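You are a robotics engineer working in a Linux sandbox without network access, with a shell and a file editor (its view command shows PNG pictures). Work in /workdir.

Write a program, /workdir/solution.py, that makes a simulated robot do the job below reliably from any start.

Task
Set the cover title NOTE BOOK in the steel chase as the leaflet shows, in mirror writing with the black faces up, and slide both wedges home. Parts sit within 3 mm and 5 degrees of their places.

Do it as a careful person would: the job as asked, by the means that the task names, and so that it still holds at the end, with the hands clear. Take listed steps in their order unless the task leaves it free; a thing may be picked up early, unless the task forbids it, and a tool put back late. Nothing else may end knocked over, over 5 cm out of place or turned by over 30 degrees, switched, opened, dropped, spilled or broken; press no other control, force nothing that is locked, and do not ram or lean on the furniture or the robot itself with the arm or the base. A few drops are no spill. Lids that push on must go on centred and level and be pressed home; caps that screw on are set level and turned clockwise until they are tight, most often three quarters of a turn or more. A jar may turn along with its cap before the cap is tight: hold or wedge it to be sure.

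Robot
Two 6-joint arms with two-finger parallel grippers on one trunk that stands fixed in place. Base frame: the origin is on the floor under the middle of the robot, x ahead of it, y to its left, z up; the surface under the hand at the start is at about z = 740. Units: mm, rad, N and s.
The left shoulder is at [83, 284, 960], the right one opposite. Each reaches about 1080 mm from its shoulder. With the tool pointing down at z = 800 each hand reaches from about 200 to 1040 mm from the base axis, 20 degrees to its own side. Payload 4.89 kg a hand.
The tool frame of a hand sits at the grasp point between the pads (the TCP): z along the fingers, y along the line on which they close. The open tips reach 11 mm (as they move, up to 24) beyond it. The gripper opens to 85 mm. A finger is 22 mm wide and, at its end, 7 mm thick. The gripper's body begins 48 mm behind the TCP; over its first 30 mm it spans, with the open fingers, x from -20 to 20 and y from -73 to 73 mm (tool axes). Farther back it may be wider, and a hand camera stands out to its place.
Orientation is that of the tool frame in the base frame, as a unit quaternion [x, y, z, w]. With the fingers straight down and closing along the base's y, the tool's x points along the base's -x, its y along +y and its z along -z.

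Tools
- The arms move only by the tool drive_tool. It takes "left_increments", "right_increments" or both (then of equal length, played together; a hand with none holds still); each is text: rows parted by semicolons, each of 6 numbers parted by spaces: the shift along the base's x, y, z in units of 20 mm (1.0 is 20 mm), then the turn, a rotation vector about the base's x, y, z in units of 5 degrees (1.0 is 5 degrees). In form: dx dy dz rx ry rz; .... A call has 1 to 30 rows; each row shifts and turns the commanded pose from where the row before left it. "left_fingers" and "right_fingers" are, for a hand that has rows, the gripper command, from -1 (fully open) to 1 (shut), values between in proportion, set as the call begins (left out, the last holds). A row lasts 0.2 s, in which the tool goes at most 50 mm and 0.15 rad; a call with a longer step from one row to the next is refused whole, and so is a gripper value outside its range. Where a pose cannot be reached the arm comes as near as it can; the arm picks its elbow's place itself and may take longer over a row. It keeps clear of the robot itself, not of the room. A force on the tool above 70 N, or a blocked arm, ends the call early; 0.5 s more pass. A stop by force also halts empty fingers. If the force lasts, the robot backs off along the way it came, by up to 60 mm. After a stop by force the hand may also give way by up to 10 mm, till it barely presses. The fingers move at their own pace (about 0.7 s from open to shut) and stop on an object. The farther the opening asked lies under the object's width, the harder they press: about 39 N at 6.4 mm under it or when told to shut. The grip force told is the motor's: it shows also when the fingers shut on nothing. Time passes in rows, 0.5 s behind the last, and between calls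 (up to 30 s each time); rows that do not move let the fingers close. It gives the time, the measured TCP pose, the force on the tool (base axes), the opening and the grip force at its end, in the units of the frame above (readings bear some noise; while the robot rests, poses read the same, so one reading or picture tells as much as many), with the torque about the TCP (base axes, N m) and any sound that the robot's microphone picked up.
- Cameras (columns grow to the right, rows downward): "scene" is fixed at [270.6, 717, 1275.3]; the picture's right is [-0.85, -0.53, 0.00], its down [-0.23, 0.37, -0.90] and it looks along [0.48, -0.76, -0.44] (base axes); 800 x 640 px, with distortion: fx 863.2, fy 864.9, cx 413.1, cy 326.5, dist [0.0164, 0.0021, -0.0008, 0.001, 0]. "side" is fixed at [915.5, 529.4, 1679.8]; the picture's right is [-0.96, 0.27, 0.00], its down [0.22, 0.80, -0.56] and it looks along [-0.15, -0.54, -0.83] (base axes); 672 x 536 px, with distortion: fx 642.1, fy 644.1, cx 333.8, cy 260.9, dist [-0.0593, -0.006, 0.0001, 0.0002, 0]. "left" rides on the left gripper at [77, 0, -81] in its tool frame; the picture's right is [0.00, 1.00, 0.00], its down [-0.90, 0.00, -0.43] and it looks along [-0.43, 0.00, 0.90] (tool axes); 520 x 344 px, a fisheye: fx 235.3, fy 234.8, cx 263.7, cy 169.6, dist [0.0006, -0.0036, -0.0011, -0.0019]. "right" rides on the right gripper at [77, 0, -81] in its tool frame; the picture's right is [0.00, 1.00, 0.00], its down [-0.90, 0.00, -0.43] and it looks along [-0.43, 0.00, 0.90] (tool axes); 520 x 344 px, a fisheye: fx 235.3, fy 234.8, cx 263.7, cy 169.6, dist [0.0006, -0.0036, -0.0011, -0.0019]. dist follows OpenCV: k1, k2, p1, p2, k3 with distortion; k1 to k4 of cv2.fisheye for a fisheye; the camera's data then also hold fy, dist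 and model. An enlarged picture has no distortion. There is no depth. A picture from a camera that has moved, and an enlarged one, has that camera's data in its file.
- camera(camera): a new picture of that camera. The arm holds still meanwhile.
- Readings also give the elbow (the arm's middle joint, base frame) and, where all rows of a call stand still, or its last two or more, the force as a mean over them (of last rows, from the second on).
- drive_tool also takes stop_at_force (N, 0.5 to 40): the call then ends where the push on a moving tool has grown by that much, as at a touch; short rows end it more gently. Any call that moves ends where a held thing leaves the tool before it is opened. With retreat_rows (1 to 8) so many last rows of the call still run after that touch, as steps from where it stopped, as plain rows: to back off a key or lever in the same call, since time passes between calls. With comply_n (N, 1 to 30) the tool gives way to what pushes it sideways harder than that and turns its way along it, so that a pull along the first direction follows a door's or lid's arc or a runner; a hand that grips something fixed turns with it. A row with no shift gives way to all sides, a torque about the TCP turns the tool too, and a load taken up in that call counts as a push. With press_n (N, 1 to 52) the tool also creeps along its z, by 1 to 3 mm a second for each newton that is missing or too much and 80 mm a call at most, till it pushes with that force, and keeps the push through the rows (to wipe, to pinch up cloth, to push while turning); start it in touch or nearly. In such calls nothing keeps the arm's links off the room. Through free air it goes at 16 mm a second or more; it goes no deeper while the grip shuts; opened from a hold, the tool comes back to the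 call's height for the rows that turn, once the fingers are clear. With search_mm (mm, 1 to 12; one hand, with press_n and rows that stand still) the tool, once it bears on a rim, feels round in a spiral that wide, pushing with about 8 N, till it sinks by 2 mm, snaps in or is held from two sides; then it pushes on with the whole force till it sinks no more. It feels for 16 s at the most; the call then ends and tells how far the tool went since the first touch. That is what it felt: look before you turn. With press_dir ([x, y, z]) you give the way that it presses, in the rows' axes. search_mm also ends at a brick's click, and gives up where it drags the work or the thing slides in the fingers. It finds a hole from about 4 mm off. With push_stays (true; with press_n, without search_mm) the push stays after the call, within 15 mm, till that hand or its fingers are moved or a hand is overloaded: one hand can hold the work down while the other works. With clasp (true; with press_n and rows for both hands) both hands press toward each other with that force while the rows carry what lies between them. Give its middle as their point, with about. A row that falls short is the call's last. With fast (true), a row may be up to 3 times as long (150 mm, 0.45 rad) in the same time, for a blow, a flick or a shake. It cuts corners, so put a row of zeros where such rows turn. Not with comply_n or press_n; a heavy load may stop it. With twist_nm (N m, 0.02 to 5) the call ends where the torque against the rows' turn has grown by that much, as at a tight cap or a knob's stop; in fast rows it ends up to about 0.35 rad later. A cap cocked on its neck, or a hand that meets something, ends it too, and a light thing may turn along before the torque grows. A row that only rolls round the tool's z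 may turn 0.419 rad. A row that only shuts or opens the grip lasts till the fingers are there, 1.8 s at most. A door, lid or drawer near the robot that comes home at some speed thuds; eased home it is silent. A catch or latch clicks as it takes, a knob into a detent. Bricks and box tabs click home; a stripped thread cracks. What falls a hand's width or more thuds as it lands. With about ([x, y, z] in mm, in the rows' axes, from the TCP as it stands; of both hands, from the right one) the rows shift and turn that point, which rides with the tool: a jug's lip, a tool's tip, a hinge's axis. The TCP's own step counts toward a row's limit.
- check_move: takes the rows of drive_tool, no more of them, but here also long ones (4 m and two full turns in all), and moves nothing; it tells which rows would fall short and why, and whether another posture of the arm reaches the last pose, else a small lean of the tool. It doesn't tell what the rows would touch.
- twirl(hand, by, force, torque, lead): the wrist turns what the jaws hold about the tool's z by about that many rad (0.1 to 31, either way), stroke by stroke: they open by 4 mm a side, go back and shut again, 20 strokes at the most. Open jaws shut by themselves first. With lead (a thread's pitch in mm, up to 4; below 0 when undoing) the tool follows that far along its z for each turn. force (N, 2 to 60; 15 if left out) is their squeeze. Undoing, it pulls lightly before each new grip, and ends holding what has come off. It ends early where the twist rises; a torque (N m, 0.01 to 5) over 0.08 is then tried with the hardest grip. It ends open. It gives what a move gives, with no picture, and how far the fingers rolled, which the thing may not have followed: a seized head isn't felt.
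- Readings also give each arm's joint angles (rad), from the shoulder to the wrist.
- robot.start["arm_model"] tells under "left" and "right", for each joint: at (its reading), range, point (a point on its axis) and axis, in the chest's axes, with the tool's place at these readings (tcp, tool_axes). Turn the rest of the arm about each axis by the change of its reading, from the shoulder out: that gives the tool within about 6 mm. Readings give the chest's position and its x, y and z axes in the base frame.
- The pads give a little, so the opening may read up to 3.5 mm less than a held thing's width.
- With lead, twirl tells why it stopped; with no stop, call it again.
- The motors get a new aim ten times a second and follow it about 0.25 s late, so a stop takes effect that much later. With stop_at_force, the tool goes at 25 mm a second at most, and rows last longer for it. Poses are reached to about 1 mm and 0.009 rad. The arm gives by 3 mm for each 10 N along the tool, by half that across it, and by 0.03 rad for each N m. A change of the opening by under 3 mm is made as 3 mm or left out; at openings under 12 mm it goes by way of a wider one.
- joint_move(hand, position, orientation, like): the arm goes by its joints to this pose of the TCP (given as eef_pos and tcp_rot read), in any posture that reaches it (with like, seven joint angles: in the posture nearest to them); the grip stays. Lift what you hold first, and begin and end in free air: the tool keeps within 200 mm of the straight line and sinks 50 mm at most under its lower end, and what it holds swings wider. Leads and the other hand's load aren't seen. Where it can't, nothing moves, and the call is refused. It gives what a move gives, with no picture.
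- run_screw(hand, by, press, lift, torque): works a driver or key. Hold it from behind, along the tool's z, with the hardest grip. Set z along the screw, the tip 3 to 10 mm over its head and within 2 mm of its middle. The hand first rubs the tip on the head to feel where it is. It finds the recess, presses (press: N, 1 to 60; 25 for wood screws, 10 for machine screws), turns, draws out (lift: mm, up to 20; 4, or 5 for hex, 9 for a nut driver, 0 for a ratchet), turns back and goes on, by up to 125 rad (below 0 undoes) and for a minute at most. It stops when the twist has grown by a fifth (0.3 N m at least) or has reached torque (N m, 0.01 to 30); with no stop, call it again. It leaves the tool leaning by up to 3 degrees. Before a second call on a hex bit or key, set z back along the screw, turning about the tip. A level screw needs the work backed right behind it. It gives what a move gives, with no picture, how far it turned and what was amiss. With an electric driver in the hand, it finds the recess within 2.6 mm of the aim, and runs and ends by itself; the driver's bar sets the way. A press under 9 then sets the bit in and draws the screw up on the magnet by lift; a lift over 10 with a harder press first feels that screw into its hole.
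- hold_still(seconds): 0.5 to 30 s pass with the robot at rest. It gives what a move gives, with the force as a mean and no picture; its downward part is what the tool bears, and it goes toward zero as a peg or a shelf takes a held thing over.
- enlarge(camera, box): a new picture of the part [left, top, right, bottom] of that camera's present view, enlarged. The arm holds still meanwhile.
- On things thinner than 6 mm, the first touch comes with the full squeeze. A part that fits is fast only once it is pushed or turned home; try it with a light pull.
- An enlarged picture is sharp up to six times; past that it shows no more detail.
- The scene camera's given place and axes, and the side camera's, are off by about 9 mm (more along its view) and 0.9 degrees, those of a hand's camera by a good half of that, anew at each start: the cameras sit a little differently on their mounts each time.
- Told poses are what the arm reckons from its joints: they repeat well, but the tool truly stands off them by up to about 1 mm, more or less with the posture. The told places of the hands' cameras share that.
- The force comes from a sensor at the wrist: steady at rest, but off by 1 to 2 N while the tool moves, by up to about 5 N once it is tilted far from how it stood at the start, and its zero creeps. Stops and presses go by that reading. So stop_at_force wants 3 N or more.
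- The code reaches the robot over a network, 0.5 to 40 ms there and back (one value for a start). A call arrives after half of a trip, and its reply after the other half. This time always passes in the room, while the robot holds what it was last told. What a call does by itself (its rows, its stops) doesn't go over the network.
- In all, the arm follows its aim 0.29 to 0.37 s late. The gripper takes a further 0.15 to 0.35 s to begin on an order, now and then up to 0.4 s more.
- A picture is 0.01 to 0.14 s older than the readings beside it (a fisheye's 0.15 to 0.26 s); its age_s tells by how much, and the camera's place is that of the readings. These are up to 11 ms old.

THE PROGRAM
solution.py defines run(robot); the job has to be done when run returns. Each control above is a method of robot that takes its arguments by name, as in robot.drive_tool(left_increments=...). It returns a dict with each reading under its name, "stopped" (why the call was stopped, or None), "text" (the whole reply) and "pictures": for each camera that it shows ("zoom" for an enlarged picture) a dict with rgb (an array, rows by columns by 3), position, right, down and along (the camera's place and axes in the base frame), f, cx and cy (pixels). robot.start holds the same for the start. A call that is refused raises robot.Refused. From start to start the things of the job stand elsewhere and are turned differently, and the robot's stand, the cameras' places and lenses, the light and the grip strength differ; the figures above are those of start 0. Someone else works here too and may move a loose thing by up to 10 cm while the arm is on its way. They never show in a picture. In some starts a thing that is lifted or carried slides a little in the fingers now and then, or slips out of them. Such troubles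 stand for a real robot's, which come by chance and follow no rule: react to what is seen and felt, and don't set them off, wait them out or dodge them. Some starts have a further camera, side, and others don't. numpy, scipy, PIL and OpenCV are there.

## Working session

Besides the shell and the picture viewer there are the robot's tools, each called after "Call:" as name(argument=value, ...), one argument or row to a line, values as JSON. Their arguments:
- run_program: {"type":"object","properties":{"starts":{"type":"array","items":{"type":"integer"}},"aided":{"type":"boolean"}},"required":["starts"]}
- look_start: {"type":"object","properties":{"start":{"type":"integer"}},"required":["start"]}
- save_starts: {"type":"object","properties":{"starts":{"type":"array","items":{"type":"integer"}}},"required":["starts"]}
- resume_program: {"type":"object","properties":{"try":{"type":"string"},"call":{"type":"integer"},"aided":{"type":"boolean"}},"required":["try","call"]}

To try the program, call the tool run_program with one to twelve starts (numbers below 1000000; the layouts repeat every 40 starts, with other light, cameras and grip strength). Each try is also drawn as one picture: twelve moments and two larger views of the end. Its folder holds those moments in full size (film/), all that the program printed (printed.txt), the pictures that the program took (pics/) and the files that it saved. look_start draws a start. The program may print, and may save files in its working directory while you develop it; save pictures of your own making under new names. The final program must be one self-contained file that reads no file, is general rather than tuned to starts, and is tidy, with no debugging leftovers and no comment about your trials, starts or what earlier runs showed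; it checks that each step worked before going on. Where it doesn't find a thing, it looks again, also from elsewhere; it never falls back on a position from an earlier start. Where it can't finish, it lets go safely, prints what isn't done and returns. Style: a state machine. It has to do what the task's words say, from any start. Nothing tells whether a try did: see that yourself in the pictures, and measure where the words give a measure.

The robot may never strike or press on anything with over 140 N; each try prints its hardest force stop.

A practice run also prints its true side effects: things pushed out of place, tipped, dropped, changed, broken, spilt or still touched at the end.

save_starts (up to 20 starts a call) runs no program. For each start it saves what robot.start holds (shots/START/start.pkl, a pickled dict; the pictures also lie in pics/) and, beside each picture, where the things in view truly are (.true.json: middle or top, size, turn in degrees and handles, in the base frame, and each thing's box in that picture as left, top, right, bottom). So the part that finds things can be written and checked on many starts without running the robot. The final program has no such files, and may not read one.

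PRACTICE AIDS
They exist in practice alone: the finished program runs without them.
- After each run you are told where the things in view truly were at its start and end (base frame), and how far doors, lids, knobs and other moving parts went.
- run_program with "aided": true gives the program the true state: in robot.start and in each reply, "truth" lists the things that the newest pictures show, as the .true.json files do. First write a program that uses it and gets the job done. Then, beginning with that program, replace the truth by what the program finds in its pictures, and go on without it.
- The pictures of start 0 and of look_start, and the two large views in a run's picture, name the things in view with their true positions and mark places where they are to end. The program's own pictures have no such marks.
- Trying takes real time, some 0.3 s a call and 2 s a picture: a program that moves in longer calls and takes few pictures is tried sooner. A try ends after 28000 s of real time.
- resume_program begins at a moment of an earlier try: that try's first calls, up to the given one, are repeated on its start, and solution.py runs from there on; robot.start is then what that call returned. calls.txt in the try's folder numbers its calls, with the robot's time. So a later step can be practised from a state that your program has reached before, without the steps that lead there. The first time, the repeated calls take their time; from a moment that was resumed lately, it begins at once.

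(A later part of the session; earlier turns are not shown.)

```bash
cd /workdir; cat src/c_view.py src/d_site.py
```

```text
# ---------------------------------------------------------------- pictures

# Shades of each material as (log R/G, log B/G), counted from the colour of the board.
SHADES = {
    "board": [(0, 0), (0.03, -0.03), (-0.04, 0.06), (-0.09, 0.02)],
    "table": [(-0.24, 0.05), (-0.32, 0.05), (-0.42, 0.11), (-0.27, 0.15)],
    "grey": [(-0.07, 0.19), (-0.11, 0.24), (-0.14, 0.29), (-0.2, 0.33)],
    "beech": [(0.1, -0.13), (0.15, -0.18), (0.22, -0.28)],
    "walnut": [(0.06, 0.12), (0.13, 0.07), (0.19, 0.0), (0.26, -0.08)],
    "brass": [(0.05, -0.4), (0.09, -0.55), (0.17, -0.5), (0.19, -0.78), (-0.14, -0.33),
              (-0.15, -0.52), (-0.05, -0.75)],
    "orange": [(0.42, -0.42), (0.5, -0.62), (0.56, -0.88)],
}
MATERIALS = list(SHADES)
SOFTNESS = 0.025


def log_colours(rgb, blur):
    """Per pixel: log R/G, log B/G and log G."""
    red, green, blue = cv2.split(np.log(cv2.GaussianBlur(rgb.astype(np.float32), (0, 0), blur) + 4))
    return cv2.merge([red - green, blue - green, green])


def camera_pose(picture):
    axes = np.column_stack([picture["right"], picture["down"], picture["along"]])
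    return pose(picture["position"], Rotation.from_matrix(axes).as_matrix())


class Camera:
    """What is learnt about a hand's camera: its mounting error and its colour cast."""

    def __init__(self):
        self.error = np.eye(4)
        self.board_colour = None

    def balance(self, views):
        """Takes the commonest warm colour in the views as that of the board."""
        colours = np.concatenate([log_colours(v.rgb, 1.5)[::5, ::5].reshape(-1, 3) for v in views])
        warm = colours[(colours[:, 0] > -0.08) & (colours[:, 0] - colours[:, 1] > 0.12)]
        if len(warm) > 300:
            self.board_colour = np.median(warm, axis=0).astype(np.float32)
            for view in views:
                view.cache.clear()
        return self.board_colour is not None


class View:
    """An enlarged (pinhole) picture of a hand's camera."""

    def __init__(self, picture, camera, hand_solids=()):
        self.rgb, self.camera = picture["rgb"], camera
        self.told = camera_pose(picture)
        self.focal = picture["f"]
        self.middle = np.array([picture["cx"], picture["cy"]]) - 0.5
        self.hand_solids = hand_solids
        self.cache = {}

    @property
    def pose(self):
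        return self.told @ self.camera.error

    @property
    def eye(self):
        return self.pose[:3, 3]

    def project(self, points, camera=None):
        camera = self.pose if camera is None else camera
        local = (points - camera[:3, 3]) @ camera[:3, :3]
        return self.middle + self.focal * local[..., :2] / np.maximum(local[..., 2:], 5.0)

    def rays(self, pixels):
        pixels = np.asarray(pixels, float)
        local = np.concatenate([(pixels - self.middle) / self.focal, np.ones_like(pixels[..., :1])], -1)
        return local @ self.pose[:3, :3].T

    def on_plane(self, pixels, z):
        rays = self.rays(pixels)
        return self.eye + rays * (z - self.eye[2]) / np.minimum(rays[..., 2:], -0.05)

    def scale(self, point):
        """Pixels to the mm at a point."""
        return self.focal / max((point - self.eye) @ self.pose[:3, 2], 20.0)

    def steepness(self, point):
        """1 if it looks straight down on the point, 0 if from its level."""
        return unit(self.eye - point)[2]

    def paint(self, solids, grow=0.0):
        """Mask of what these convex solids cover, each given by its corners and grown by so many mm."""
        mask = np.zeros(self.rgb.shape[:2], np.uint8)
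        for corners in solids:
            margin = grow * self.scale(corners.mean(axis=0)) * COMPASS[::5]
            outline = np.clip(hull((self.project(corners)[:, None] + margin).reshape(-1, 2)), -20000, 20000)
            cv2.fillConvexPoly(mask, np.round(outline * 8).astype(np.int32), 1, shift=3)
        return mask > 0

    def _cached(self, key, make):
        if key not in self.cache:
            self.cache[key] = make()
        return self.cache[key]

    def free(self):
        """Pixels that are neither on the rim of the picture nor hidden by the hand."""
        def make():
            mask = ~self.paint(self.hand_solids, 1.0)
            mask[:2], mask[-2:], mask[:, :2], mask[:, -2:] = False, False, False, False
            return mask
        return self._cached("free", make)

    def shows(self, points):
        return sample(self.free().astype(np.float32), self.project(points)) > 0.9

    def colours(self, blur=1.0):
        return self._cached(blur, lambda: log_colours(self.rgb, blur) - self.camera.board_colour)

    def share(self, material):
        """Per pixel, from 0 to 1, how surely it shows this material (or "black")."""
        return self._cached("shares", self._classify)[material]

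    def _classify(self):
        colours = self.colours()
        a, b, light = cv2.split(colours)
        distance = np.array([np.min([np.hypot(a - p, b - q) for p, q in SHADES[m]], axis=0)
                             for m in MATERIALS])
        distance[MATERIALS.index("walnut")] += 0.25 * np.maximum(light + 0.3, 0)
        weight = np.exp((distance.min(axis=0) - distance) / SOFTNESS)
        shares = dict(zip(MATERIALS, weight / weight.sum(axis=0)))
        dark = np.clip((-0.75 - light) / 0.3, 0, 1)
        shares["black"] = (shares["grey"] + shares["walnut"] * (light < -1.1)) * dark
        shares["lead"] = shares["grey"] * (1 - dark)
        shares["dark brown"] = shares["board"] * np.clip((-0.9 - light) / 0.3, 0, 1) * (a > -0.06)
        return shares
# ---------------------------------------------------------------- the work place

def components(mask, least):
    """Pixel coordinates of each patch of a mask that has at least so many pixels."""
    count, labels, stats, _ = cv2.connectedComponentsWithStats(mask.astype(np.uint8))
    return [np.argwhere(labels == i)[:, ::-1] for i in range(1, count) if stats[i, 4] >= least]


def morph(mask, operation, size):
    kernel = cv2.getStructuringElement(cv2.MORPH_ELLIPSE, (size, size))
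    return cv2.morphologyEx(mask.astype(np.uint8), operation, kernel) > 0


class Overview:
    """The views laid together into a map from above, as if all lay at one height."""
    ORIGIN, CELL, CELLS = np.array([350.0, -900.0]), 2.0, (460, 750)

    def __init__(self, views, z):
        grid = self.place(np.dstack(np.meshgrid(*map(np.arange, self.CELLS))))
        grid = np.dstack([grid, np.full(grid.shape[:2], z)])
        self.label = np.full(grid.shape[:2], -1)
        steepest = np.full(grid.shape[:2], 0.3)
        for view in views:
            steep = unit(view.eye - grid)[..., 2] * view.shows(grid)
            shares = np.dstack([view.share(m) for m in MATERIALS[:3]]).astype(np.float32)
            shares = sample(shares, view.project(grid))
            label = np.where(shares.max(axis=2) > 0.5, shares.argmax(axis=2), -1)
            self.label = np.where(steep > steepest, label, self.label)
            steepest = np.maximum(steep, steepest)

    def place(self, cells):
        return self.ORIGIN + self.CELL * cells

    def mask(self, material):
        return morph(self.label == MATERIALS.index(material), cv2.MORPH_OPEN, 3)

    def patches(self, material, area):
        return [self.place(p) for p in components(self.mask(material), area / self.CELL ** 2)]


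def spot_chase(views, z):
    """Rough pose of the middle of the chase's rim: the patch of grey that has its size."""
    best, least = None, 45.0
    for patch in Overview(views, z).patches("grey", 9000):
        (x, y), size, yaw = cv2.minAreaRect(hull(patch))
        if size[0] < size[1]:
            size, yaw = size[::-1], yaw + 90
        misfit = np.abs(np.array(size) - CHASE_OUTSIDE).sum()
        if misfit < least:
            best, least = flat(x, y, z, yaw), misfit
    return best


class Site:
    """The fixed things: the board on the table, the leaflet that leans behind its middle, the walls."""

    def __init__(self, board, table):
        self.board, self.table = board, table
        (_, right, level), (back, left, _) = board.min(axis=0), board.max(axis=0)
        self.foot = back + 9
        self.leaflet = box_corners((self.foot, self.foot + 140), (right + left) / 2 + np.array([-216, 216]),
                                   [level])[[0, 1, 3, 2]]
        self.leaflet[2:, 2] += 270

    @staticmethod
    def spot(views, level, chase):
        """The site as the views show it, or None. The board is what the green of the table frames around the chase."""
        overview = Overview(views, level)
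        tables, green = overview.patches("table", 10000), overview.mask("table")
        green[[0, -1]] = green[:, [0, -1]] = True
        column, row = ((chase[:2] - overview.ORIGIN) / overview.CELL).astype(int)

        def ends(lines, index):
            return index + 0.5 - lines[:, index::-1].argmax(axis=1), index - 0.5 + lines[:, index:].argmax(axis=1)

        right, left = np.median(ends(green.T[column - 30:column + 30], row), axis=1)
        if not tables or abs((left - right) * overview.CELL - BOARD_SIZE[1]) > 40:
            return None
        fronts, backs = ends(green[int(right):int(left)], column)
        board = overview.place(np.array([(np.median(fronts), right), (np.percentile(backs, 25), left)]))
        if abs(np.ptp(board[:, 0]) - BOARD_SIZE[0]) > 25:
            return None
        return Site(box_corners(*board.T, [level])[[0, 1, 3, 2]], hull(np.concatenate(tables)))

    def roofs(self):
        """The fixed things as flat pieces of surface; the unknown left of the board counts as tall."""
        def slab(x, y, z):
            return box_corners(x, y, [self.board[0, 2] + z])[[0, 1, 3, 2]]

        back, side = self.table[:, 0].max(), self.table[:, 1].min()
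        return [self.board, self.leaflet, slab((self.leaflet[2, 0], 1400), self.leaflet[:2, 1], 270),
                slab((back, 1400), (-1100, 800), 900), slab((200, 1400), (-1100, side), 900),
                slab((350, 1400), (self.board[:, 1].max() + 170, 800), 150)]

    def may_hold_part(self, point, eye):
        """Whether a loose part could lie at a point seen from there: near the board, and not behind the leaflet."""
        x, y, z = (point + np.linspace(0, 1, 60)[:, None] * (eye - point)).T
        (foot, right, level), (back, left, top) = self.leaflet[[0, 2]]
        behind = (x > foot - 6) & (y > right - 8) & (y < left + 8) & (z < np.interp(x, (foot, back), (level, top)) + 20)
        return depth_inside(self.board, point) > -150 and not behind.any()


class Terrain:
    """The height of all that is in the way, on a grid of 1 mm, also grown by some margins."""
    ORIGIN, CELLS, MARGINS = np.array([200.0, -1100.0]), np.array([1200, 1900]), (0, 1, 2, 3, 5, 8)

    def __init__(self, table, roofs):
        self.heights = np.full(self.CELLS, table, np.float32)
        for roof in roofs:
            self._raise(roof)
        self.layers, grown = [], self.heights
        for margin in range(self.MARGINS[-1] + 1):
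            if margin in self.MARGINS:
                self.layers.append((margin, grown))
            grown = cv2.dilate(grown, cv2.getStructuringElement((cv2.MORPH_CROSS, cv2.MORPH_RECT)[margin % 2], (3, 3)))

    def _raise(self, roof):
        corners = roof[:, :2] - self.ORIGIN
        low = np.clip(corners.min(axis=0).astype(int), 0, self.CELLS - 1)
        high = np.clip(corners.max(axis=0).astype(int) + 2, low + 1, self.CELLS)
        mask = np.zeros(high - low, np.uint8)
        cv2.fillConvexPoly(mask, np.round((corners - low)[:, ::-1] * 8).astype(np.int32), 1, shift=3)
        a, b, c = np.linalg.lstsq(np.column_stack([corners - low, np.ones(len(roof))]), roof[:, 2], rcond=None)[0]
        x, y = np.ogrid[:mask.shape[0], :mask.shape[1]]
        window = self.heights[low[0]:high[0], low[1]:high[1]]
        window[:] = np.maximum(window, mask * np.clip(a * x + b * y + c, roof[:, 2].min(), roof[:, 2].max()))

    def cells(self, points):
        cells = np.clip(np.round(points[..., :2] - self.ORIGIN).astype(int), 0, self.CELLS - 1)
        return cells[..., 0] * self.CELLS[1] + cells[..., 1]

    def height(self, points):
        return self.heights.ravel()[self.cells(points)]

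    def clearance(self, points):
        """For each set in a stack of sets of points, the margin that it keeps; -1 if it hits something."""
        cells, z = self.cells(points), points[..., 2]
        result, alive = np.full(len(points), -1.0), np.arange(len(points))
        for margin, heights in self.layers:
            alive = alive[(z[alive] >= heights.ravel()[cells[alive]] + 1.2 + 0.5 * margin).all(axis=1)]
            result[alive] = margin
        return result

    def room(self, points, z):
        """How far around each point all is flat at this height."""
        level = (np.abs(self.heights - z) < 0.5).astype(np.uint8)
        return cv2.distanceTransform(level, cv2.DIST_L2, 5).ravel()[self.cells(points)]


def rim_marks(view, rim, reach):
    """Where the outer edge of the rim shows in a view: (points of the rim, normals, pixels)."""
    grey = view.colours()[..., 1] - view.colours()[..., 0]
    corners = at_height(np.array(rectangle(*RIM_SEEN)), 0)
    scale = view.scale(rim[:3, 3])
    offsets = np.arange(-reach * scale - 4, reach * scale + 4.1, 0.5)
    marks = []
    for start, end in zip(corners, np.roll(corners, -1, axis=0)):
        for share in np.linspace(0.12, 0.88, 7):
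            points = start + np.outer(share + np.linspace(-0.05, 0.05, 21), end - start)
            world = apply(rim, points)
            if not view.shows(world).all():
                continue
            pixels = view.project(world)
            along = unit(pixels[-1] - pixels[0])
            normal = np.array([-along[1], along[0]])
            normal *= np.sign(normal @ (pixels[10] - view.project(rim[:3, 3])))
            profile = sample(grey, pixels[:, None] + offsets[:, None] * normal).mean(axis=0)
            drop = np.convolve(profile, [-1] * 4 + [0] + [1] * 4, "valid") / 4
            peak = drop.argmax()
            if drop[peak] > 0.05 and 3 < peak < len(drop) - 4:
                weight = np.maximum(drop[peak - 4:peak + 5] - 0.5 * drop[peak], 0)
                offset = weight @ offsets[peak:peak + 9] / weight.sum()
                marks.append((points[10], normal, pixels[10] + offset * normal))
    return [np.array(column) for column in zip(*marks)]


def fit_rim(views, rim, reaches, calibrate=False, known=False):
    """The rim's pose on its level, or None.

    With calibrate, the camera's mounting error is fitted too; with known, the given pose is trusted.
    """
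    camera, given, error = views[0].camera, rim, views[0].camera.error
    prior = np.array([1.0 if known else 0.0] * 3 + [0.15, 0.15, 0.07] + [0.4] * 3)[:9 if calibrate else 3]
    values = np.zeros(len(prior))

    def place(p):
        return nudged(given, [p[0], p[1], 0, 0, 0, p[2] / 100])[0]

    def mount(p):
        return nudged(np.eye(4), np.append(p[3:6], p[6:] / 200))[0] if calibrate else error

    def misses(p):
        return np.concatenate([((v.project(apply(place(p), points), v.told @ mount(p)) - pixels) * normals).sum(axis=1)
                               / v.scale(rim[:3, 3]) for v, points, normals, pixels in marks])

    def softened(p):
        miss = misses(p)
        return np.append(miss / (1 + (miss / (0.2 * reach)) ** 2) ** 0.25, p * prior)

    for reach in reaches:
        marks = [(v, *m) for v in views for m in [rim_marks(v, rim, reach)] if m]
        if sum(len(m[1]) for m in marks) < 6:
            return None
        values = least_squares(softened, values).x
        rim, camera.error = place(values), mount(values)
    good = np.abs(misses(values)) < 1.2
    points = np.concatenate([m[1] for m in marks])[good]
    on_ends = (np.abs(points[:, 0]) > RIM_SEEN[0] / 2 - 1).sum()
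    return rim if good.mean() > 0.7 and min(on_ends, len(points) - on_ends) >= 3 else None


def rim_stays(view, rim):
    """Whether what the view shows of the rim is where it was."""
    marks = rim_marks(view, rim, 5)
    if not marks:
        return False
    points, normals, pixels = marks
    misses = ((view.project(apply(rim, points)) - pixels) * normals).sum(axis=1) / view.scale(rim[:3, 3])
    return (np.abs(misses) < 1.8).sum() >= max(4, 0.7 * len(misses))
```

```bash
cd /workdir; cat src/e_recognise.py src/f_arm.py
```

```text
# ---------------------------------------------------------------- finding parts in views

PART_MATERIALS = ("orange", "brass", "walnut", "lead", "beech")
LOOKALIKES = {"brass": ("beech",), "walnut": ("beech", "dark brown")}
SURE_RATING, FAIR_RATING = 0.7, 0.55
STREWN = 40000


def own_share(view, material):
    """How surely a pixel belongs to a part of this material, whose shaded sides may look like another."""
    return sum(view.share(shade) for shade in (material, *LOOKALIKES.get(material, ())))


def blobs(view, material, level, ignored, floor=None):
    """The patches of a material as (outline in pixels, middle in the room, area in mm2, whole).

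    On the chase's floor, given as a mask, lead is grey on grey and is told by its sharp edges.
    """
    scale = view.scale(view.on_plane(np.array([260.0, 260.0]), level))
    size = 2 * max(1, round(0.9 * scale)) + 1
    usable = view.free() & ~ignored
    core = (view.share(material) > 0.5) & usable
    if material == "brass":
        rim = morph(core, cv2.MORPH_DILATE, 3 * size)
        core = morph(core | (rim & (view.share("black") > 0.5)), cv2.MORPH_CLOSE, size)
    if floor is not None:
        rough = np.abs(view.colours(1.0) - view.colours(1.0 + scale))[..., 2] > 0.035
        core |= morph(rough & floor & view.free(), cv2.MORPH_CLOSE, 2 * round(11 * scale) + 1)
    core = morph(core, cv2.MORPH_OPEN, size)
    own = morph((own_share(view, material) > 0.5) & usable, cv2.MORPH_OPEN, size)
    edge = ~morph(view.free(), cv2.MORPH_ERODE, 5)
    found = []
    for pixels in components(core, 50 * scale ** 2):
        patch = np.zeros(core.shape, bool)
        patch[pixels[:, 1], pixels[:, 0]] = True
        if (view.share(material)[patch] > 0.5).mean() < 0.25:
            continue
        for _ in range(20 if material == "walnut" else 2):
            patch |= morph(patch, cv2.MORPH_DILATE, size) & own
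        outline = hull(np.argwhere(patch)[:, ::-1])
        ground = view.on_plane(outline, level).astype(np.float32)
        moments = cv2.moments(ground[:, :2].copy())
        if moments["m00"] > 90:
            middle = np.array([moments["m10"], moments["m01"], level * moments["m00"]]) / moments["m00"]
            found.append((outline, middle, moments["m00"], not edge[patch].any()))
    return found


def fit_outlines(kind, sightings, middle):
    """Poses, from every way to lie, at which the part's outlines are those sighted, and their misfits."""
    poses = np.array([pose(middle, turn("z", yaw) @ kind.resting(face))
                      for face in range(6) for yaw in range(0, 360, 40)])
    targets = []
    for view, outline in sightings:
        reach = outline @ COMPASS.T
        trusted = sample(morph(view.free(), cv2.MORPH_ERODE, 7).astype(np.float32), outline[reach.argmax(axis=0)])
        targets.append((view, reach.max(axis=0) + 0.5, (trusted > 0.9) / view.scale(middle)))

    def misses(places, shown):
        corners = apply(places, kind.corners)
        return np.concatenate([((view.project(corners) @ COMPASS.T + shown[..., None]).max(axis=1) - reach)
                               * weight - 0.3 * (weight > 0) for view, reach, weight in targets], axis=1)

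    steps = np.diag([1, 1, 1] + [2 / kind.size.max()] * 3)
    for round_ in range(14):
        shown = np.zeros((len(poses), 8))
        if kind.material == "lead":  # its upright faces mirror the ground and do not show
            facing_up = poses[:, 2, :3] @ kind.normals.T > 0.55
            shown -= 1e4 * (facing_up @ np.eye(8)[np.array(kind.FACES)].sum(axis=1) == 0)
        miss = misses(poses, shown)
        slopes = np.stack([(misses(nudged(poses, np.tile(0.05 * s, (len(poses), 1))), shown) - miss) / 0.05
                           for s in steps], axis=2)
        weighted = (slopes / np.maximum(np.abs(miss), 0.7)[..., None]).transpose(0, 2, 1)
        damping = np.diag([0.3] * 3 + [30 if round_ < 3 else 0.3] * 2 + [0.3])
        poses = nudged(poses, -np.linalg.solve(weighted @ slopes + damping, weighted @ miss[..., None])[..., 0] @ steps)
    return poses, np.minimum(np.abs(miss), 4).mean(axis=1)


class Evidence:
    """Rates poses of a kind of part by its edges, its material and its black face in the views."""

    def __init__(self, kind, views, middle, top_only=False, cover=(), held=False):
        self.kind, self.top_only, self.layers = kind, top_only, []
        for view in views:
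            scale = view.scale(middle)
            visible = (view.free() | held) & ~view.paint(cover)
            maps = np.float32(np.dstack([own_share(view, kind.material), view.colours()[..., 2], visible, view.share("black")]))
            levels = []
            for width in (1.4, 0.45):
                blur = max(1.0, round(0.55 * width * scale, 1))
                colours = view.colours(blur) * np.float32([1, 1, 0.6])
                levels.append((max(width * scale, 1.2), colours, cv2.GaussianBlur(maps, (0, 0), blur)))
            self.layers.append((view, levels))

    def rate(self, poses, fine=True):
        """From about 0 (nothing there) to about 1 for each pose."""
        sums = np.sum([self._rate_view(view, *levels[fine], poses) for view, levels in self.layers], axis=0)
        edges, outline, faces, glyph = sums[::2] / (sums[1::2] + 1e-6)
        if self.kind.material == "lead":
            return edges * faces
        rating = 0.6 * edges + 0.4 * faces if self.top_only else 0.4 * edges + 0.3 * outline + 0.3 * faces
        if self.kind.glyph is None:
            return rating
        return 0.6 * rating + 0.4 * np.where(sums[7] > 0.25, glyph, 0.35)

    def facing(self, poses, view):
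        """Per pose and face: the cosine of the angle at which the view meets it."""
        normals = self.kind.normals @ poses[:, :3, :3].transpose(0, 2, 1)
        return (unit(view.eye - apply(poses, self.kind.middles)) * normals).sum(axis=2), normals[..., 2]

    def _shown(self, values, visible):
        """Ratings of points, with a middling one for those that are hidden."""
        return visible * values + (1 - visible) * (0.85 if self.top_only else 0.45)

    def _rate_view(self, view, width, colours, maps, poses):
        kind = self.kind
        facing, upward = self.facing(poses, view)
        shown = facing > 0.03
        if self.top_only or kind.material == "lead":
            shown &= upward > 0.55
        corners = view.project(apply(poses, kind.corners))
        start, end = corners[:, kind.edges[:, 0]], corners[:, kind.edges[:, 1]]
        across = unit(end - start)[..., ::-1] * [1, -1]
        across *= np.sign(((start - corners.mean(axis=1, keepdims=True)) * across).sum(axis=2, keepdims=True))
        points = start[:, :, None] + np.linspace(0.1, 0.9, 6)[:, None] * (end - start)[:, :, None]
        outer, inner = points + width * across[:, :, None], points - width * across[:, :, None]
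        on_edge = sample(colours, points)  # a joint between like parts is a dark line, not a step
        contrast = sum(np.linalg.norm(sample(colours, side) - on_edge, axis=3) for side in (outer, inner))
        outer, inner = sample(maps, outer), sample(maps, inner)
        sides = shown[:, kind.edge_faces].sum(axis=2)[..., None]
        length = np.sqrt(np.linalg.norm(end - start, axis=2))[..., None] * (sides > 0)
        visible = np.minimum(outer[..., 2], inner[..., 2])
        edges = self._shown(np.minimum(1.3 * contrast / (contrast + 0.1), 1), visible)
        outline = self._shown(inner[..., 0] - outer[..., 0], visible)
        on_faces = sample(maps, view.project(apply(poses, kind.face_points.reshape(-1, 3)))).reshape(-1, 6, 25, 4)
        own = self._shown(on_faces[..., 0], on_faces[..., 2]).mean(axis=2)
        glyph, glyph_weight = np.zeros((2, len(poses)))
        if kind.glyph is not None:
            own[:, 0], glyph = self._rate_glyph(sample(maps, view.project(apply(poses, kind.glyph[0]))), facing[:, 0])
            glyph_weight = np.clip(0.4 + 4 * facing[:, 0], 0, 1)
        area = kind.areas * facing * shown
        return [(edges * length).mean(axis=2).sum(axis=1), length.sum(axis=(1, 2)),
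                (outline * length * (sides == 1)).mean(axis=2).sum(axis=1), (length * (sides == 1)).sum(axis=(1, 2)),
                (own * area).sum(axis=1), area.sum(axis=1), glyph * glyph_weight, glyph_weight]

    def _rate_glyph(self, samples, facing):
        """How brassy the shoulder is, and how well the black face fits: by its pattern, or seen edge on by its colour."""
        wanted = self.kind.glyph[1]
        brass, light, visible, black = samples.transpose(2, 0, 1)
        tone = visible * (np.average(light, 1, visible + 1e-6)[:, None] - light)
        pattern = tone @ unit(wanted - wanted.mean()) / np.maximum(np.linalg.norm(tone, axis=1), 0.2 * len(wanted) ** 0.5)
        edge_on = np.clip((0.7 - facing) / 0.2, 0, 1)
        colour = np.minimum(1.2 * np.average(self._shown(black, visible), 1, wanted), 0.9)
        shoulder = np.average(self._shown(np.minimum(brass + black * edge_on[:, None], 1), visible), 1, 1 - wanted)
        return shoulder, pattern + edge_on * (colour - pattern)

    def climb(self, place, spread, axes=np.eye(3), first=120):
        """The best pose near this one, and its rating. spread: mm along and degrees about the axes."""
        random = np.random.default_rng(0)
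        spread = np.append(spread[:3], np.radians(spread[3:]))
        settled = np.repeat([2.0, 5 / self.kind.size.max()], 3)
        for round_ in range(12):
            steps = (random.uniform(-1, 1, (120 if round_ else first, 6)) * spread).reshape(-1, 3) @ axes.T
            steps = steps.reshape(-1, 6)
            steps[0] = 0
            best = np.argsort(-self.rate(nudged(place, steps), fine=round_ > 3))
            place = nudged(place, steps[best[:12 if round_ else 1]].mean(axis=0))[0]
            spread = np.minimum(spread * (0.8 if round_ else 1), settled)
        return place, float(self.rate(place[None])[0])


def laid_flat(kind, place, most=16.0):
    """The pose set level on the face that it nearly lies on; None if it leans more than this."""
    normals = kind.normals @ place[:3, :3].T
    normal = normals[normals[:, 2].argmin()]
    if -normal[2] < np.cos(np.radians(most)):
        return None
    return pose(place[:3, 3], Rotation.align_vectors([-UP], [normal])[0].as_matrix() @ place[:3, :3])


def crossing(sightings, z):
    """The point at which the sight lines to these outlines meet; in doubt, at this height."""
    matrix, vector = np.diag([0, 0, 0.01]), 0.01 * z * UP
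    for view, outline in sightings:
        ray = unit(view.rays((outline.min(axis=0) + outline.max(axis=0)) / 2))
        matrix, vector = matrix + np.eye(3) - np.outer(ray, ray), vector + view.eye - ray * (ray @ view.eye)
    return np.linalg.solve(matrix, vector)


def guesses_by_outline(material, sightings, middle):
    """For each kind of this material, the poses at which it would show these outlines."""
    fits = [(kind, *fit_outlines(kind, sightings, middle)) for kind in KINDS.values() if kind.material == material]
    least = min(misfit.min() for _, _, misfit in fits)
    return [(kind, poses[misfit < least + 0.9]) for kind, poses, misfit in fits]


def guesses_by_trial(material, views, outline, levels, cover):
    """For each kind of this material, the fittest of poses that are strewn over an outline and then bred."""
    random = np.random.default_rng(0)
    masks = [np.where(v.free() & ~v.paint(cover), own_share(v, material) + v.share("black") > 0.4, 0.5) for v in views]
    masks = [cv2.blur(np.float32(mask), (9, 9)) for mask in masks]
    low, high = outline[:, :2].min(axis=0), outline[:, :2].max(axis=0)
    guesses = []
    for kind in (kind for kind in KINDS.values() if kind.material == material):
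        evidence = Evidence(kind, views, outline.mean(axis=0), cover=cover)
        inner = np.concatenate([kind.corners - 2 * np.sign(kind.corners), 0.8 * kind.middles])
        turns = Rotation.create_group("O" if kind.size.max() < 40 else "D2").as_matrix()
        lying = np.array([pose(rotation=kind.resting(face)) for face in range(6)])
        poses = shifted(lying, -np.outer(kind.lowest(lying), UP))[random.integers(6, size=STREWN)]
        poses = nudged(poses, np.column_stack([random.uniform(low, high, (STREWN, 2)), random.choice(levels, STREWN),
                                               np.outer(random.uniform(0, 2 * np.pi, STREWN), UP)]))
        for round_, (kept, spread) in enumerate([(2000, 2.5), (2000, 2.0), (400, 1.5)] + [(150, 1.5), (150, 1.0)] * 3):
            if round_ < 3:
                fitness = sum(sample(mask, v.project(apply(poses, inner))).mean(axis=1) for v, mask in zip(views, masks))
            else:
                fitness = evidence.rate(poses, fine=False)
            parents = poses[np.argsort(-fitness)[:kept]]
            steps = random.normal(0, spread, (10 * kept, 6)) * np.repeat([1, 2.5 / kind.size.max()], 3)
            children = nudged(np.repeat(parents, 10, axis=0), steps)
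            children[::4, :3, :3] = children[::4, :3, :3] @ random.choice(turns, len(children[::4]))
            poses = np.concatenate([parents, children])
        guesses.append((kind, poses))
    return guesses


def recognise(guesses, views, levels, cover, expected=None):
    """The best (kind, pose, rating) that can be made of these guesses.

    levels: the heights that the part may lie on; cover: the solids of other parts;
    expected: a (kind, pose) that is likelier than others.
    """
    def hovering(kind, place):
        return min(kind.lowest(place) - levels, key=abs)

    def odds(kind, place):
        likely = expected is not None and kind is expected[0] \
            and angle_between(kind.nearest_twin(place, expected[1]), expected[1]) < 15
        return 0.04 * kind.upright(place) + 0.04 * likely - 0.02 * np.clip(abs(hovering(kind, place)) - 1, 0, 5)

    rated = []
    for kind, poses in guesses:
        if len(poses):
            evidence = Evidence(kind, views, poses[0, :3, 3], cover=cover)
            ratings = np.concatenate([evidence.rate(poses[i:i + 2000], fine=False) for i in range(0, len(poses), 2000)])
            rated += [(ratings[i] + odds(kind, poses[i]), evidence, poses[i]) for i in np.argsort(-ratings)[:60]]
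    tried, results = [], [(-1, None, None, 0.0)]
    for _, evidence, place in sorted(rated, key=lambda g: -g[0]):
        kind, swing = evidence.kind, 150 / evidence.kind.size.max()
        if len(tried) == 7 or any(k is kind and angle_between(kind.nearest_twin(place, p), p) < 12
                                  and distance(place, p) < 5 for k, p in tried):
            continue
        tried.append((kind, place))
        place, rating = evidence.climb(place, (1.2, 1.2, 1.2, swing, swing, swing))
        level = laid_flat(kind, place)
        if level is not None:
            level, level_rating = evidence.climb(level, (0.8, 0.8, 0.8, 0, 0, 0.4 * swing))
            if level_rating > rating - 0.03:
                place, rating = level, level_rating
        results.append((rating + odds(kind, place), kind, place, rating))
    _, kind, place, rating = max(results, key=lambda r: r[0])
    if kind is not None and abs(hovering(kind, place)) < 4:
        sight = unit(np.mean([view.eye for view in views], axis=0) - place[:3, 3])
        place = shifted(place, -sight * hovering(kind, place) / sight[2])
    return kind, place, rating


def slid_in_hand(kind, view, place, tool_axes):
    """The pose of a held part if it is clearly not the one believed; else None. Lead only mirrors the hand."""
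    if kind.material == "lead":
        return None
    evidence = Evidence(kind, [view], place[:3, 3], held=True)
    _, rating = evidence.climb(place, (1.5, 0.5, 1.5, 0, 60 / kind.size.max(), 1), tool_axes)
    results = [evidence.climb(place, (12, 0.5, 9, 0, 14, 1), tool_axes, first=2500)]
    length, closing = place[:3, kind.size.argmax()], tool_axes[:, 1]
    if kind.size.max() > 50 and abs(length @ closing) < 0.5:
        axes = np.column_stack([length, closing, np.cross(length, closing)])
        results.append(evidence.climb(place, (0.6 * kind.size.max(), 0.5, 2, 0, 4, 1), axes, first=2500))
    other, other_rating = max(results, key=lambda result: result[1])
    return other if other_rating > max(rating + 0.08, FAIR_RATING) else None
# ---------------------------------------------------------------- the arms

SHOULDERS = {"left": np.array([60.0, 420.0, 960.0]), "right": np.array([60.0, -420.0, 960.0])}
PARKED = {"left": pose((540, 440, 1090), DOWN), "right": pose((540, -470, 1090), DOWN)}
WIDEST = 85.0
FINGER = 22.0
RELEASE = 5.0  # how much wider than a part the fingers open to leave it in the chase


class Trouble(Exception):
    """A step did not go as planned."""


def tip_reach(opening):
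    """How far the fingertips stand beyond the TCP; they swing on links."""
    return np.sqrt(57.0 ** 2 - ((opening - 13.5) / 2) ** 2) - 33.7


def finger_thickness(from_tip):
    return min(7 + 0.2 * from_tip, 12.0)


def make_hand():
    """Points on the hand: x, y, z in the tool's frame, and how they follow the shut and the open fingers."""
    rows = []
    for side, x, up in itertools.product((-1, 1), np.linspace(-11, 11, 5), (0, 4, 9, 15, 23, 36)):
        rows += [(x, side * out * finger_thickness(up), -up, side * (1 - out), side * out, 1) for out in (0, 0.5, 1)]
    rows += [(x, side * 28, -46, 0, side, 1) for side in (-1, 1) for x in (-16, 0, 16)]
    body = [box_corners((-24, 0, 24), np.linspace(-76, 76, 7), (-46, -80)),
            box_corners((62, 100), (-19, 19), (-68, -108)), box_corners((-60,), (-28, 0, 28), (-60, -118))]
    body += [np.column_stack([50 * COMPASS[::4], np.full(10, z)]) for z in (-70, -125, -180)]
    return np.array(rows + [(*point, 0, 0, 0) for point in np.concatenate(body)])


HAND = make_hand()
BALL = 66 * unit(np.array([p for p in box_corners((-1, 0, 1), (-1, 0, 1), (-1, 0)) if p.any()]))


def hand_points(shut, opening):
    """Points of the hand with its fingers anywhere between two openings, or a stack of such."""
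    shut, opening = (np.asarray(width, float)[..., None] for width in np.broadcast_arrays(shut, opening))
    y = HAND[:, 1] + (HAND[:, 3] * shut + HAND[:, 4] * opening) / 2
    return np.stack([np.broadcast_to(HAND[:, 0], y.shape), y, HAND[:, 2] + HAND[:, 5] * tip_reach(shut)], axis=-1)


def finger_solids(opening):
    """Boxes around the fingers and their links, as they stand in the camera's view."""
    inner, tip = opening / 2 - 1, tip_reach(opening)
    return [box for s in (-1, 1) for box in (box_corners((-12, 12), (s * inner, s * (inner + 14)), (tip - 42, tip + 1)),
                                             box_corners((-16, 16), (s * (inner - 6), s * 73), (-78, tip - 37)))]


def way_out(tools):
    """The steepest direction in which the open fingers slide off a part."""
    closing = tools[..., :3, 1]
    return unit(UP - closing * closing[..., 2:])


class Arm:
    """One arm with its hand and camera."""

    def __init__(self, robot, side):
        self.robot, self.side, self.reading = robot, side, robot.start
        self.shoulder = SHOULDERS[side]
        self.lens = robot.start["pictures"][side]
        self.mount = inverse(self.tool) @ camera_pose(self.lens)
        self.camera = Camera()
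        self.load = None  # corners of what it holds, in the tool's frame
        self.width = None

    @property
    def tool(self):
        rotation = Rotation.from_quat(self.reading[self.side + "_tcp_rot"]).as_matrix()
        return pose(self.reading[self.side + "_eef_pos"], rotation)

    @property
    def opening(self):
        return float(self.reading[self.side + "_opening"])

    # -- what it can reach

    def bearing(self, points):
        """Direction from the shoulder in degrees, and level distance."""
        out = points - self.shoulder
        return np.degrees(np.arctan2(out[..., 1], out[..., 0])), np.hypot(out[..., 0], out[..., 1])

    def wrist(self, tools):
        """For a stack of tool poses: the joints of the wrist, and the mm of reach left over (below 0: none)."""
        outward = 1 if self.side == "left" else -1
        along = tools[:, :3, 2]
        last = tools[:, :3, 3] - 242 * along
        bearing, far = self.bearing(last)
        pan = np.radians(bearing) + outward * np.arcsin(134 / np.maximum(far, 135))
        sideways = np.column_stack([-np.sin(pan), np.cos(pan), 0 * pan])
        link = np.cross(along, sideways)
        middle = last - 100 * unit(link)
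        first = middle + outward * 134 * sideways
        rolled_over = (tools[:, :3, 0] * unit(link)).sum(axis=1) > np.cos(np.radians(16))
        awkward = rolled_over | (np.linalg.norm(link, axis=1) < 0.35) | (far < 300) | (outward * last[:, 1] < -230)
        spare = 808 - np.linalg.norm(first - self.shoulder, axis=1)
        return np.stack([last, middle, first], axis=1), np.where(awkward, -1000, spare)

    def clearance(self, terrain, tools, points):
        """The margin that these points of the tool and the wrist keep at each pose; -1 if none, or out of reach."""
        joints, spare = self.wrist(tools)
        result, within = np.full(len(tools), -1.0), spare >= 0
        if within.any():
            balls = (joints[within][:, :, None] + BALL).reshape(within.sum(), -1, 3)
            carried = apply(tools[within], points if points.ndim == 2 else points[within])
            result[within] = terrain.clearance(np.concatenate([carried, balls], axis=1))
        return result

    def drawn_in(self, tool):
        """The pose, moved towards the shoulder if it lies too far out."""
        inward = unit((self.shoulder - tool[:3, 3]) * [1, 1, 0])
        for _ in range(4):
            spare = self.wrist(tool[None])[1][0]
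            if -500 < spare < 3:
                tool = shifted(tool, inward * (6 - spare))
        return tool

    # -- moving

    def between(self, start, end, step=35.0):
        """Poses in a line to the end, a row apart, that turn the way on which the wrist does not roll over."""
        leans, headings = [], []
        for tool in (start, end):
            lean = Rotation.align_vectors([tool[:3, 2]], [-UP])[0]
            bearing = self.bearing(tool[:3, 3])[0]
            leans.append(lean.as_rotvec(degrees=True))
            headings.append(bearing + wrap(yaw_of(lean.as_matrix().T @ tool[:3, :3] @ DOWN) - bearing))
        turning = np.linalg.norm(leans[1] - leans[0]) + abs(headings[1] - headings[0])
        count = int(max(distance(start, end) / step, turning / 7.5)) + 1
        shares = np.arange(1, count + 1)[:, None] / count
        rotations = (Rotation.from_rotvec(leans[0] + shares * (leans[1] - leans[0]), degrees=True)
                     * Rotation.from_rotvec(UP * (headings[0] + shares * (headings[1] - headings[0])), degrees=True))
        positions = start[:3, 3] + shares * (end[:3, 3] - start[:3, 3])
        return np.array([pose(p, r @ DOWN) for p, r in zip(positions, rotations.as_matrix())])

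    def through(self, stations, step=35.0):
        ends = [self.tool, *stations]
        legs = [self.between(a, b, step) for a, b in zip(ends, ends[1:]) if not np.allclose(a, b)]
        return np.concatenate(legs or [ends[-1][None]])

    def drive(self, path, opening=None, **options):
        """Takes the tool through these poses, a row each. Tells whether it was stopped."""
        if opening is not None:
            options[self.side + "_fingers"] = float(np.clip(1 - 2 * opening / WIDEST, -1, 1))
        for first in range(0, len(path), 30):
            poses = np.concatenate([[self.tool], path[first:first + 30]])
            turns = Rotation.from_matrix(poses[1:, :3, :3] @ poses[:-1, :3, :3].transpose(0, 2, 1))
            rows = np.hstack([np.diff(poses[:, :3, 3], axis=0) / 20, turns.as_rotvec(degrees=True) / 5]).round(5)
            options[self.side + "_increments"] = ";".join(" ".join(f"{v + 0:.5f}" for v in row) for row in rows)
            self.reading = self.robot.drive_tool(**options)
            if self.load is not None and self.opening < self.width - 4:
                self.load = None
                raise Trouble("the part slipped out of the fingers")
            if self.reading["stopped"]:
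                return True
        return False

    def move(self, *stations, opening=None, step=35.0):
        """Goes through free air, and comes to rest."""
        path = self.through(stations, step)
        stopped = self.drive(np.concatenate([path, path[-1:]]), opening)
        if stopped or distance(self.tool, path[-1]) > 6 or angle_between(self.tool, path[-1]) > 3:
            raise Trouble("the arm did not get there: " + str(self.reading["stopped"]))

    def feel(self, goal, force, slow=10.0):
        """Goes straight on, the last mm slowly, until it meets this force. Tells whether it did."""
        start = self.tool
        rest = distance(start, goal) - slow
        brisk = shifted(goal, unit(start[:3, 3] - goal[:3, 3]) * slow)
        path = [self.between(start, brisk, 4.5), self.between(brisk, goal, 1.2)] if rest > 1 else \
            [self.between(start, goal, 1.2)]
        return self.drive(np.concatenate(path), stop_at_force=force)

    def fingers(self, opening):
        if opening > 0:
            self.load = None
        self.drive([self.tool], opening)

    def route(self, terrain, goal, opening, level, detours, shunned=None):
        """Stations of a short free way to a pose, or None. It avoids passing over the shunned outline."""
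        points = hand_points(*sorted([self.opening, opening]))
        if self.load is not None:
            points = np.concatenate([points, self.load, (self.load[:, None] + self.load).reshape(-1, 3) / 2])
        ends = np.array([self.tool, goal])
        at_ends = self.clearance(terrain, ends, points)
        best, least = None, np.inf
        for height in (0, 100, 150, 230, 330):
            raised = [self.drawn_in(shifted(end, UP * max(level + height - end[2, 3], 0))) for end in ends]
            turning = self.between(*raised, step=1e3)
            halfway = turning[(len(turning) - 1) // 2][:3, :3]
            for detour in (None, *detours):
                aside = [] if detour is None else [pose([*detour[:2], max(p[2, 3] for p in raised)], halfway)]
                stations = [raised[0], *aside, raised[1], goal]
                length = sum(distance(a, b) for a, b in zip([self.tool] + stations, stations))
                if length >= least:
                    continue
                path = self.through(stations, 12.0)
                if shunned is not None:
                    length += 400 * any(depth_inside(shunned, p) > 0 for p in path[:, :3, 3])
                near_end = np.linalg.norm(path[:, None, :3, 3] - ends[:, :3, 3], axis=2) < 30
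                needed = np.where(near_end, np.minimum(at_ends, 3), 8).min(axis=1)
                if length < least and (self.clearance(terrain, path, points) >= needed).all():
                    best, least = stations, length
        return best

    # -- looking

    def viewpoints(self, terrain, target, away):
        """Free poses of the tool from which the camera sees the target from so far away."""
        bearing = self.bearing(target)[0]
        tools = []
        for lean, heading in itertools.product((0, 16, 32), range(-120, 121, 30)):
            rotation = turn("z", bearing) @ turn("y", -lean) @ turn("z", heading) @ DOWN
            for across, down in itertools.product((-0.4, 0, 0.4), (-0.25, -0.08, 0.1)):
                seen = apply(self.mount, away * unit(np.array([across, down, 1])))
                tools.append(pose(target - rotation @ seen, rotation))
        tools = np.array(tools)
        eyes = apply(tools, self.mount[None, :3, 3])
        sight = target + np.linspace(0.3, 1, 8)[:, None] * (eyes - target)
        free = self.clearance(terrain, shifted(tools, -10 * UP), hand_points(0, WIDEST)) >= 8
        return tools[free & (terrain.clearance(sight) >= 5) & (self.wrist(tools)[1] > 5)]

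    def look(self, target, radius):
        """An enlarged picture of what lies within the radius of a point."""
        local = apply(inverse(self.tool @ self.mount), target)
        off_axis = np.arctan2(np.hypot(*local[:2]), local[2])
        middle = np.array([self.lens["cx"], self.lens["cy"]]) + self.lens["f"] * off_axis * unit(local[:2])
        half = self.lens["f"] * np.arctan(radius / np.linalg.norm(local))
        size = np.array(self.lens["rgb"].shape[1::-1]) - 1
        box = np.concatenate([np.clip(middle - half, 0, size - 40), np.clip(middle + half, 40, size)])
        reply = self.robot.enlarge(camera=self.side, box=[round(edge) for edge in box])
        hand = finger_solids(self.opening) + ([] if self.load is None else [self.load])
        return View(reply["pictures"]["zoom"], self.camera, [apply(self.tool, solid) for solid in hand])
```

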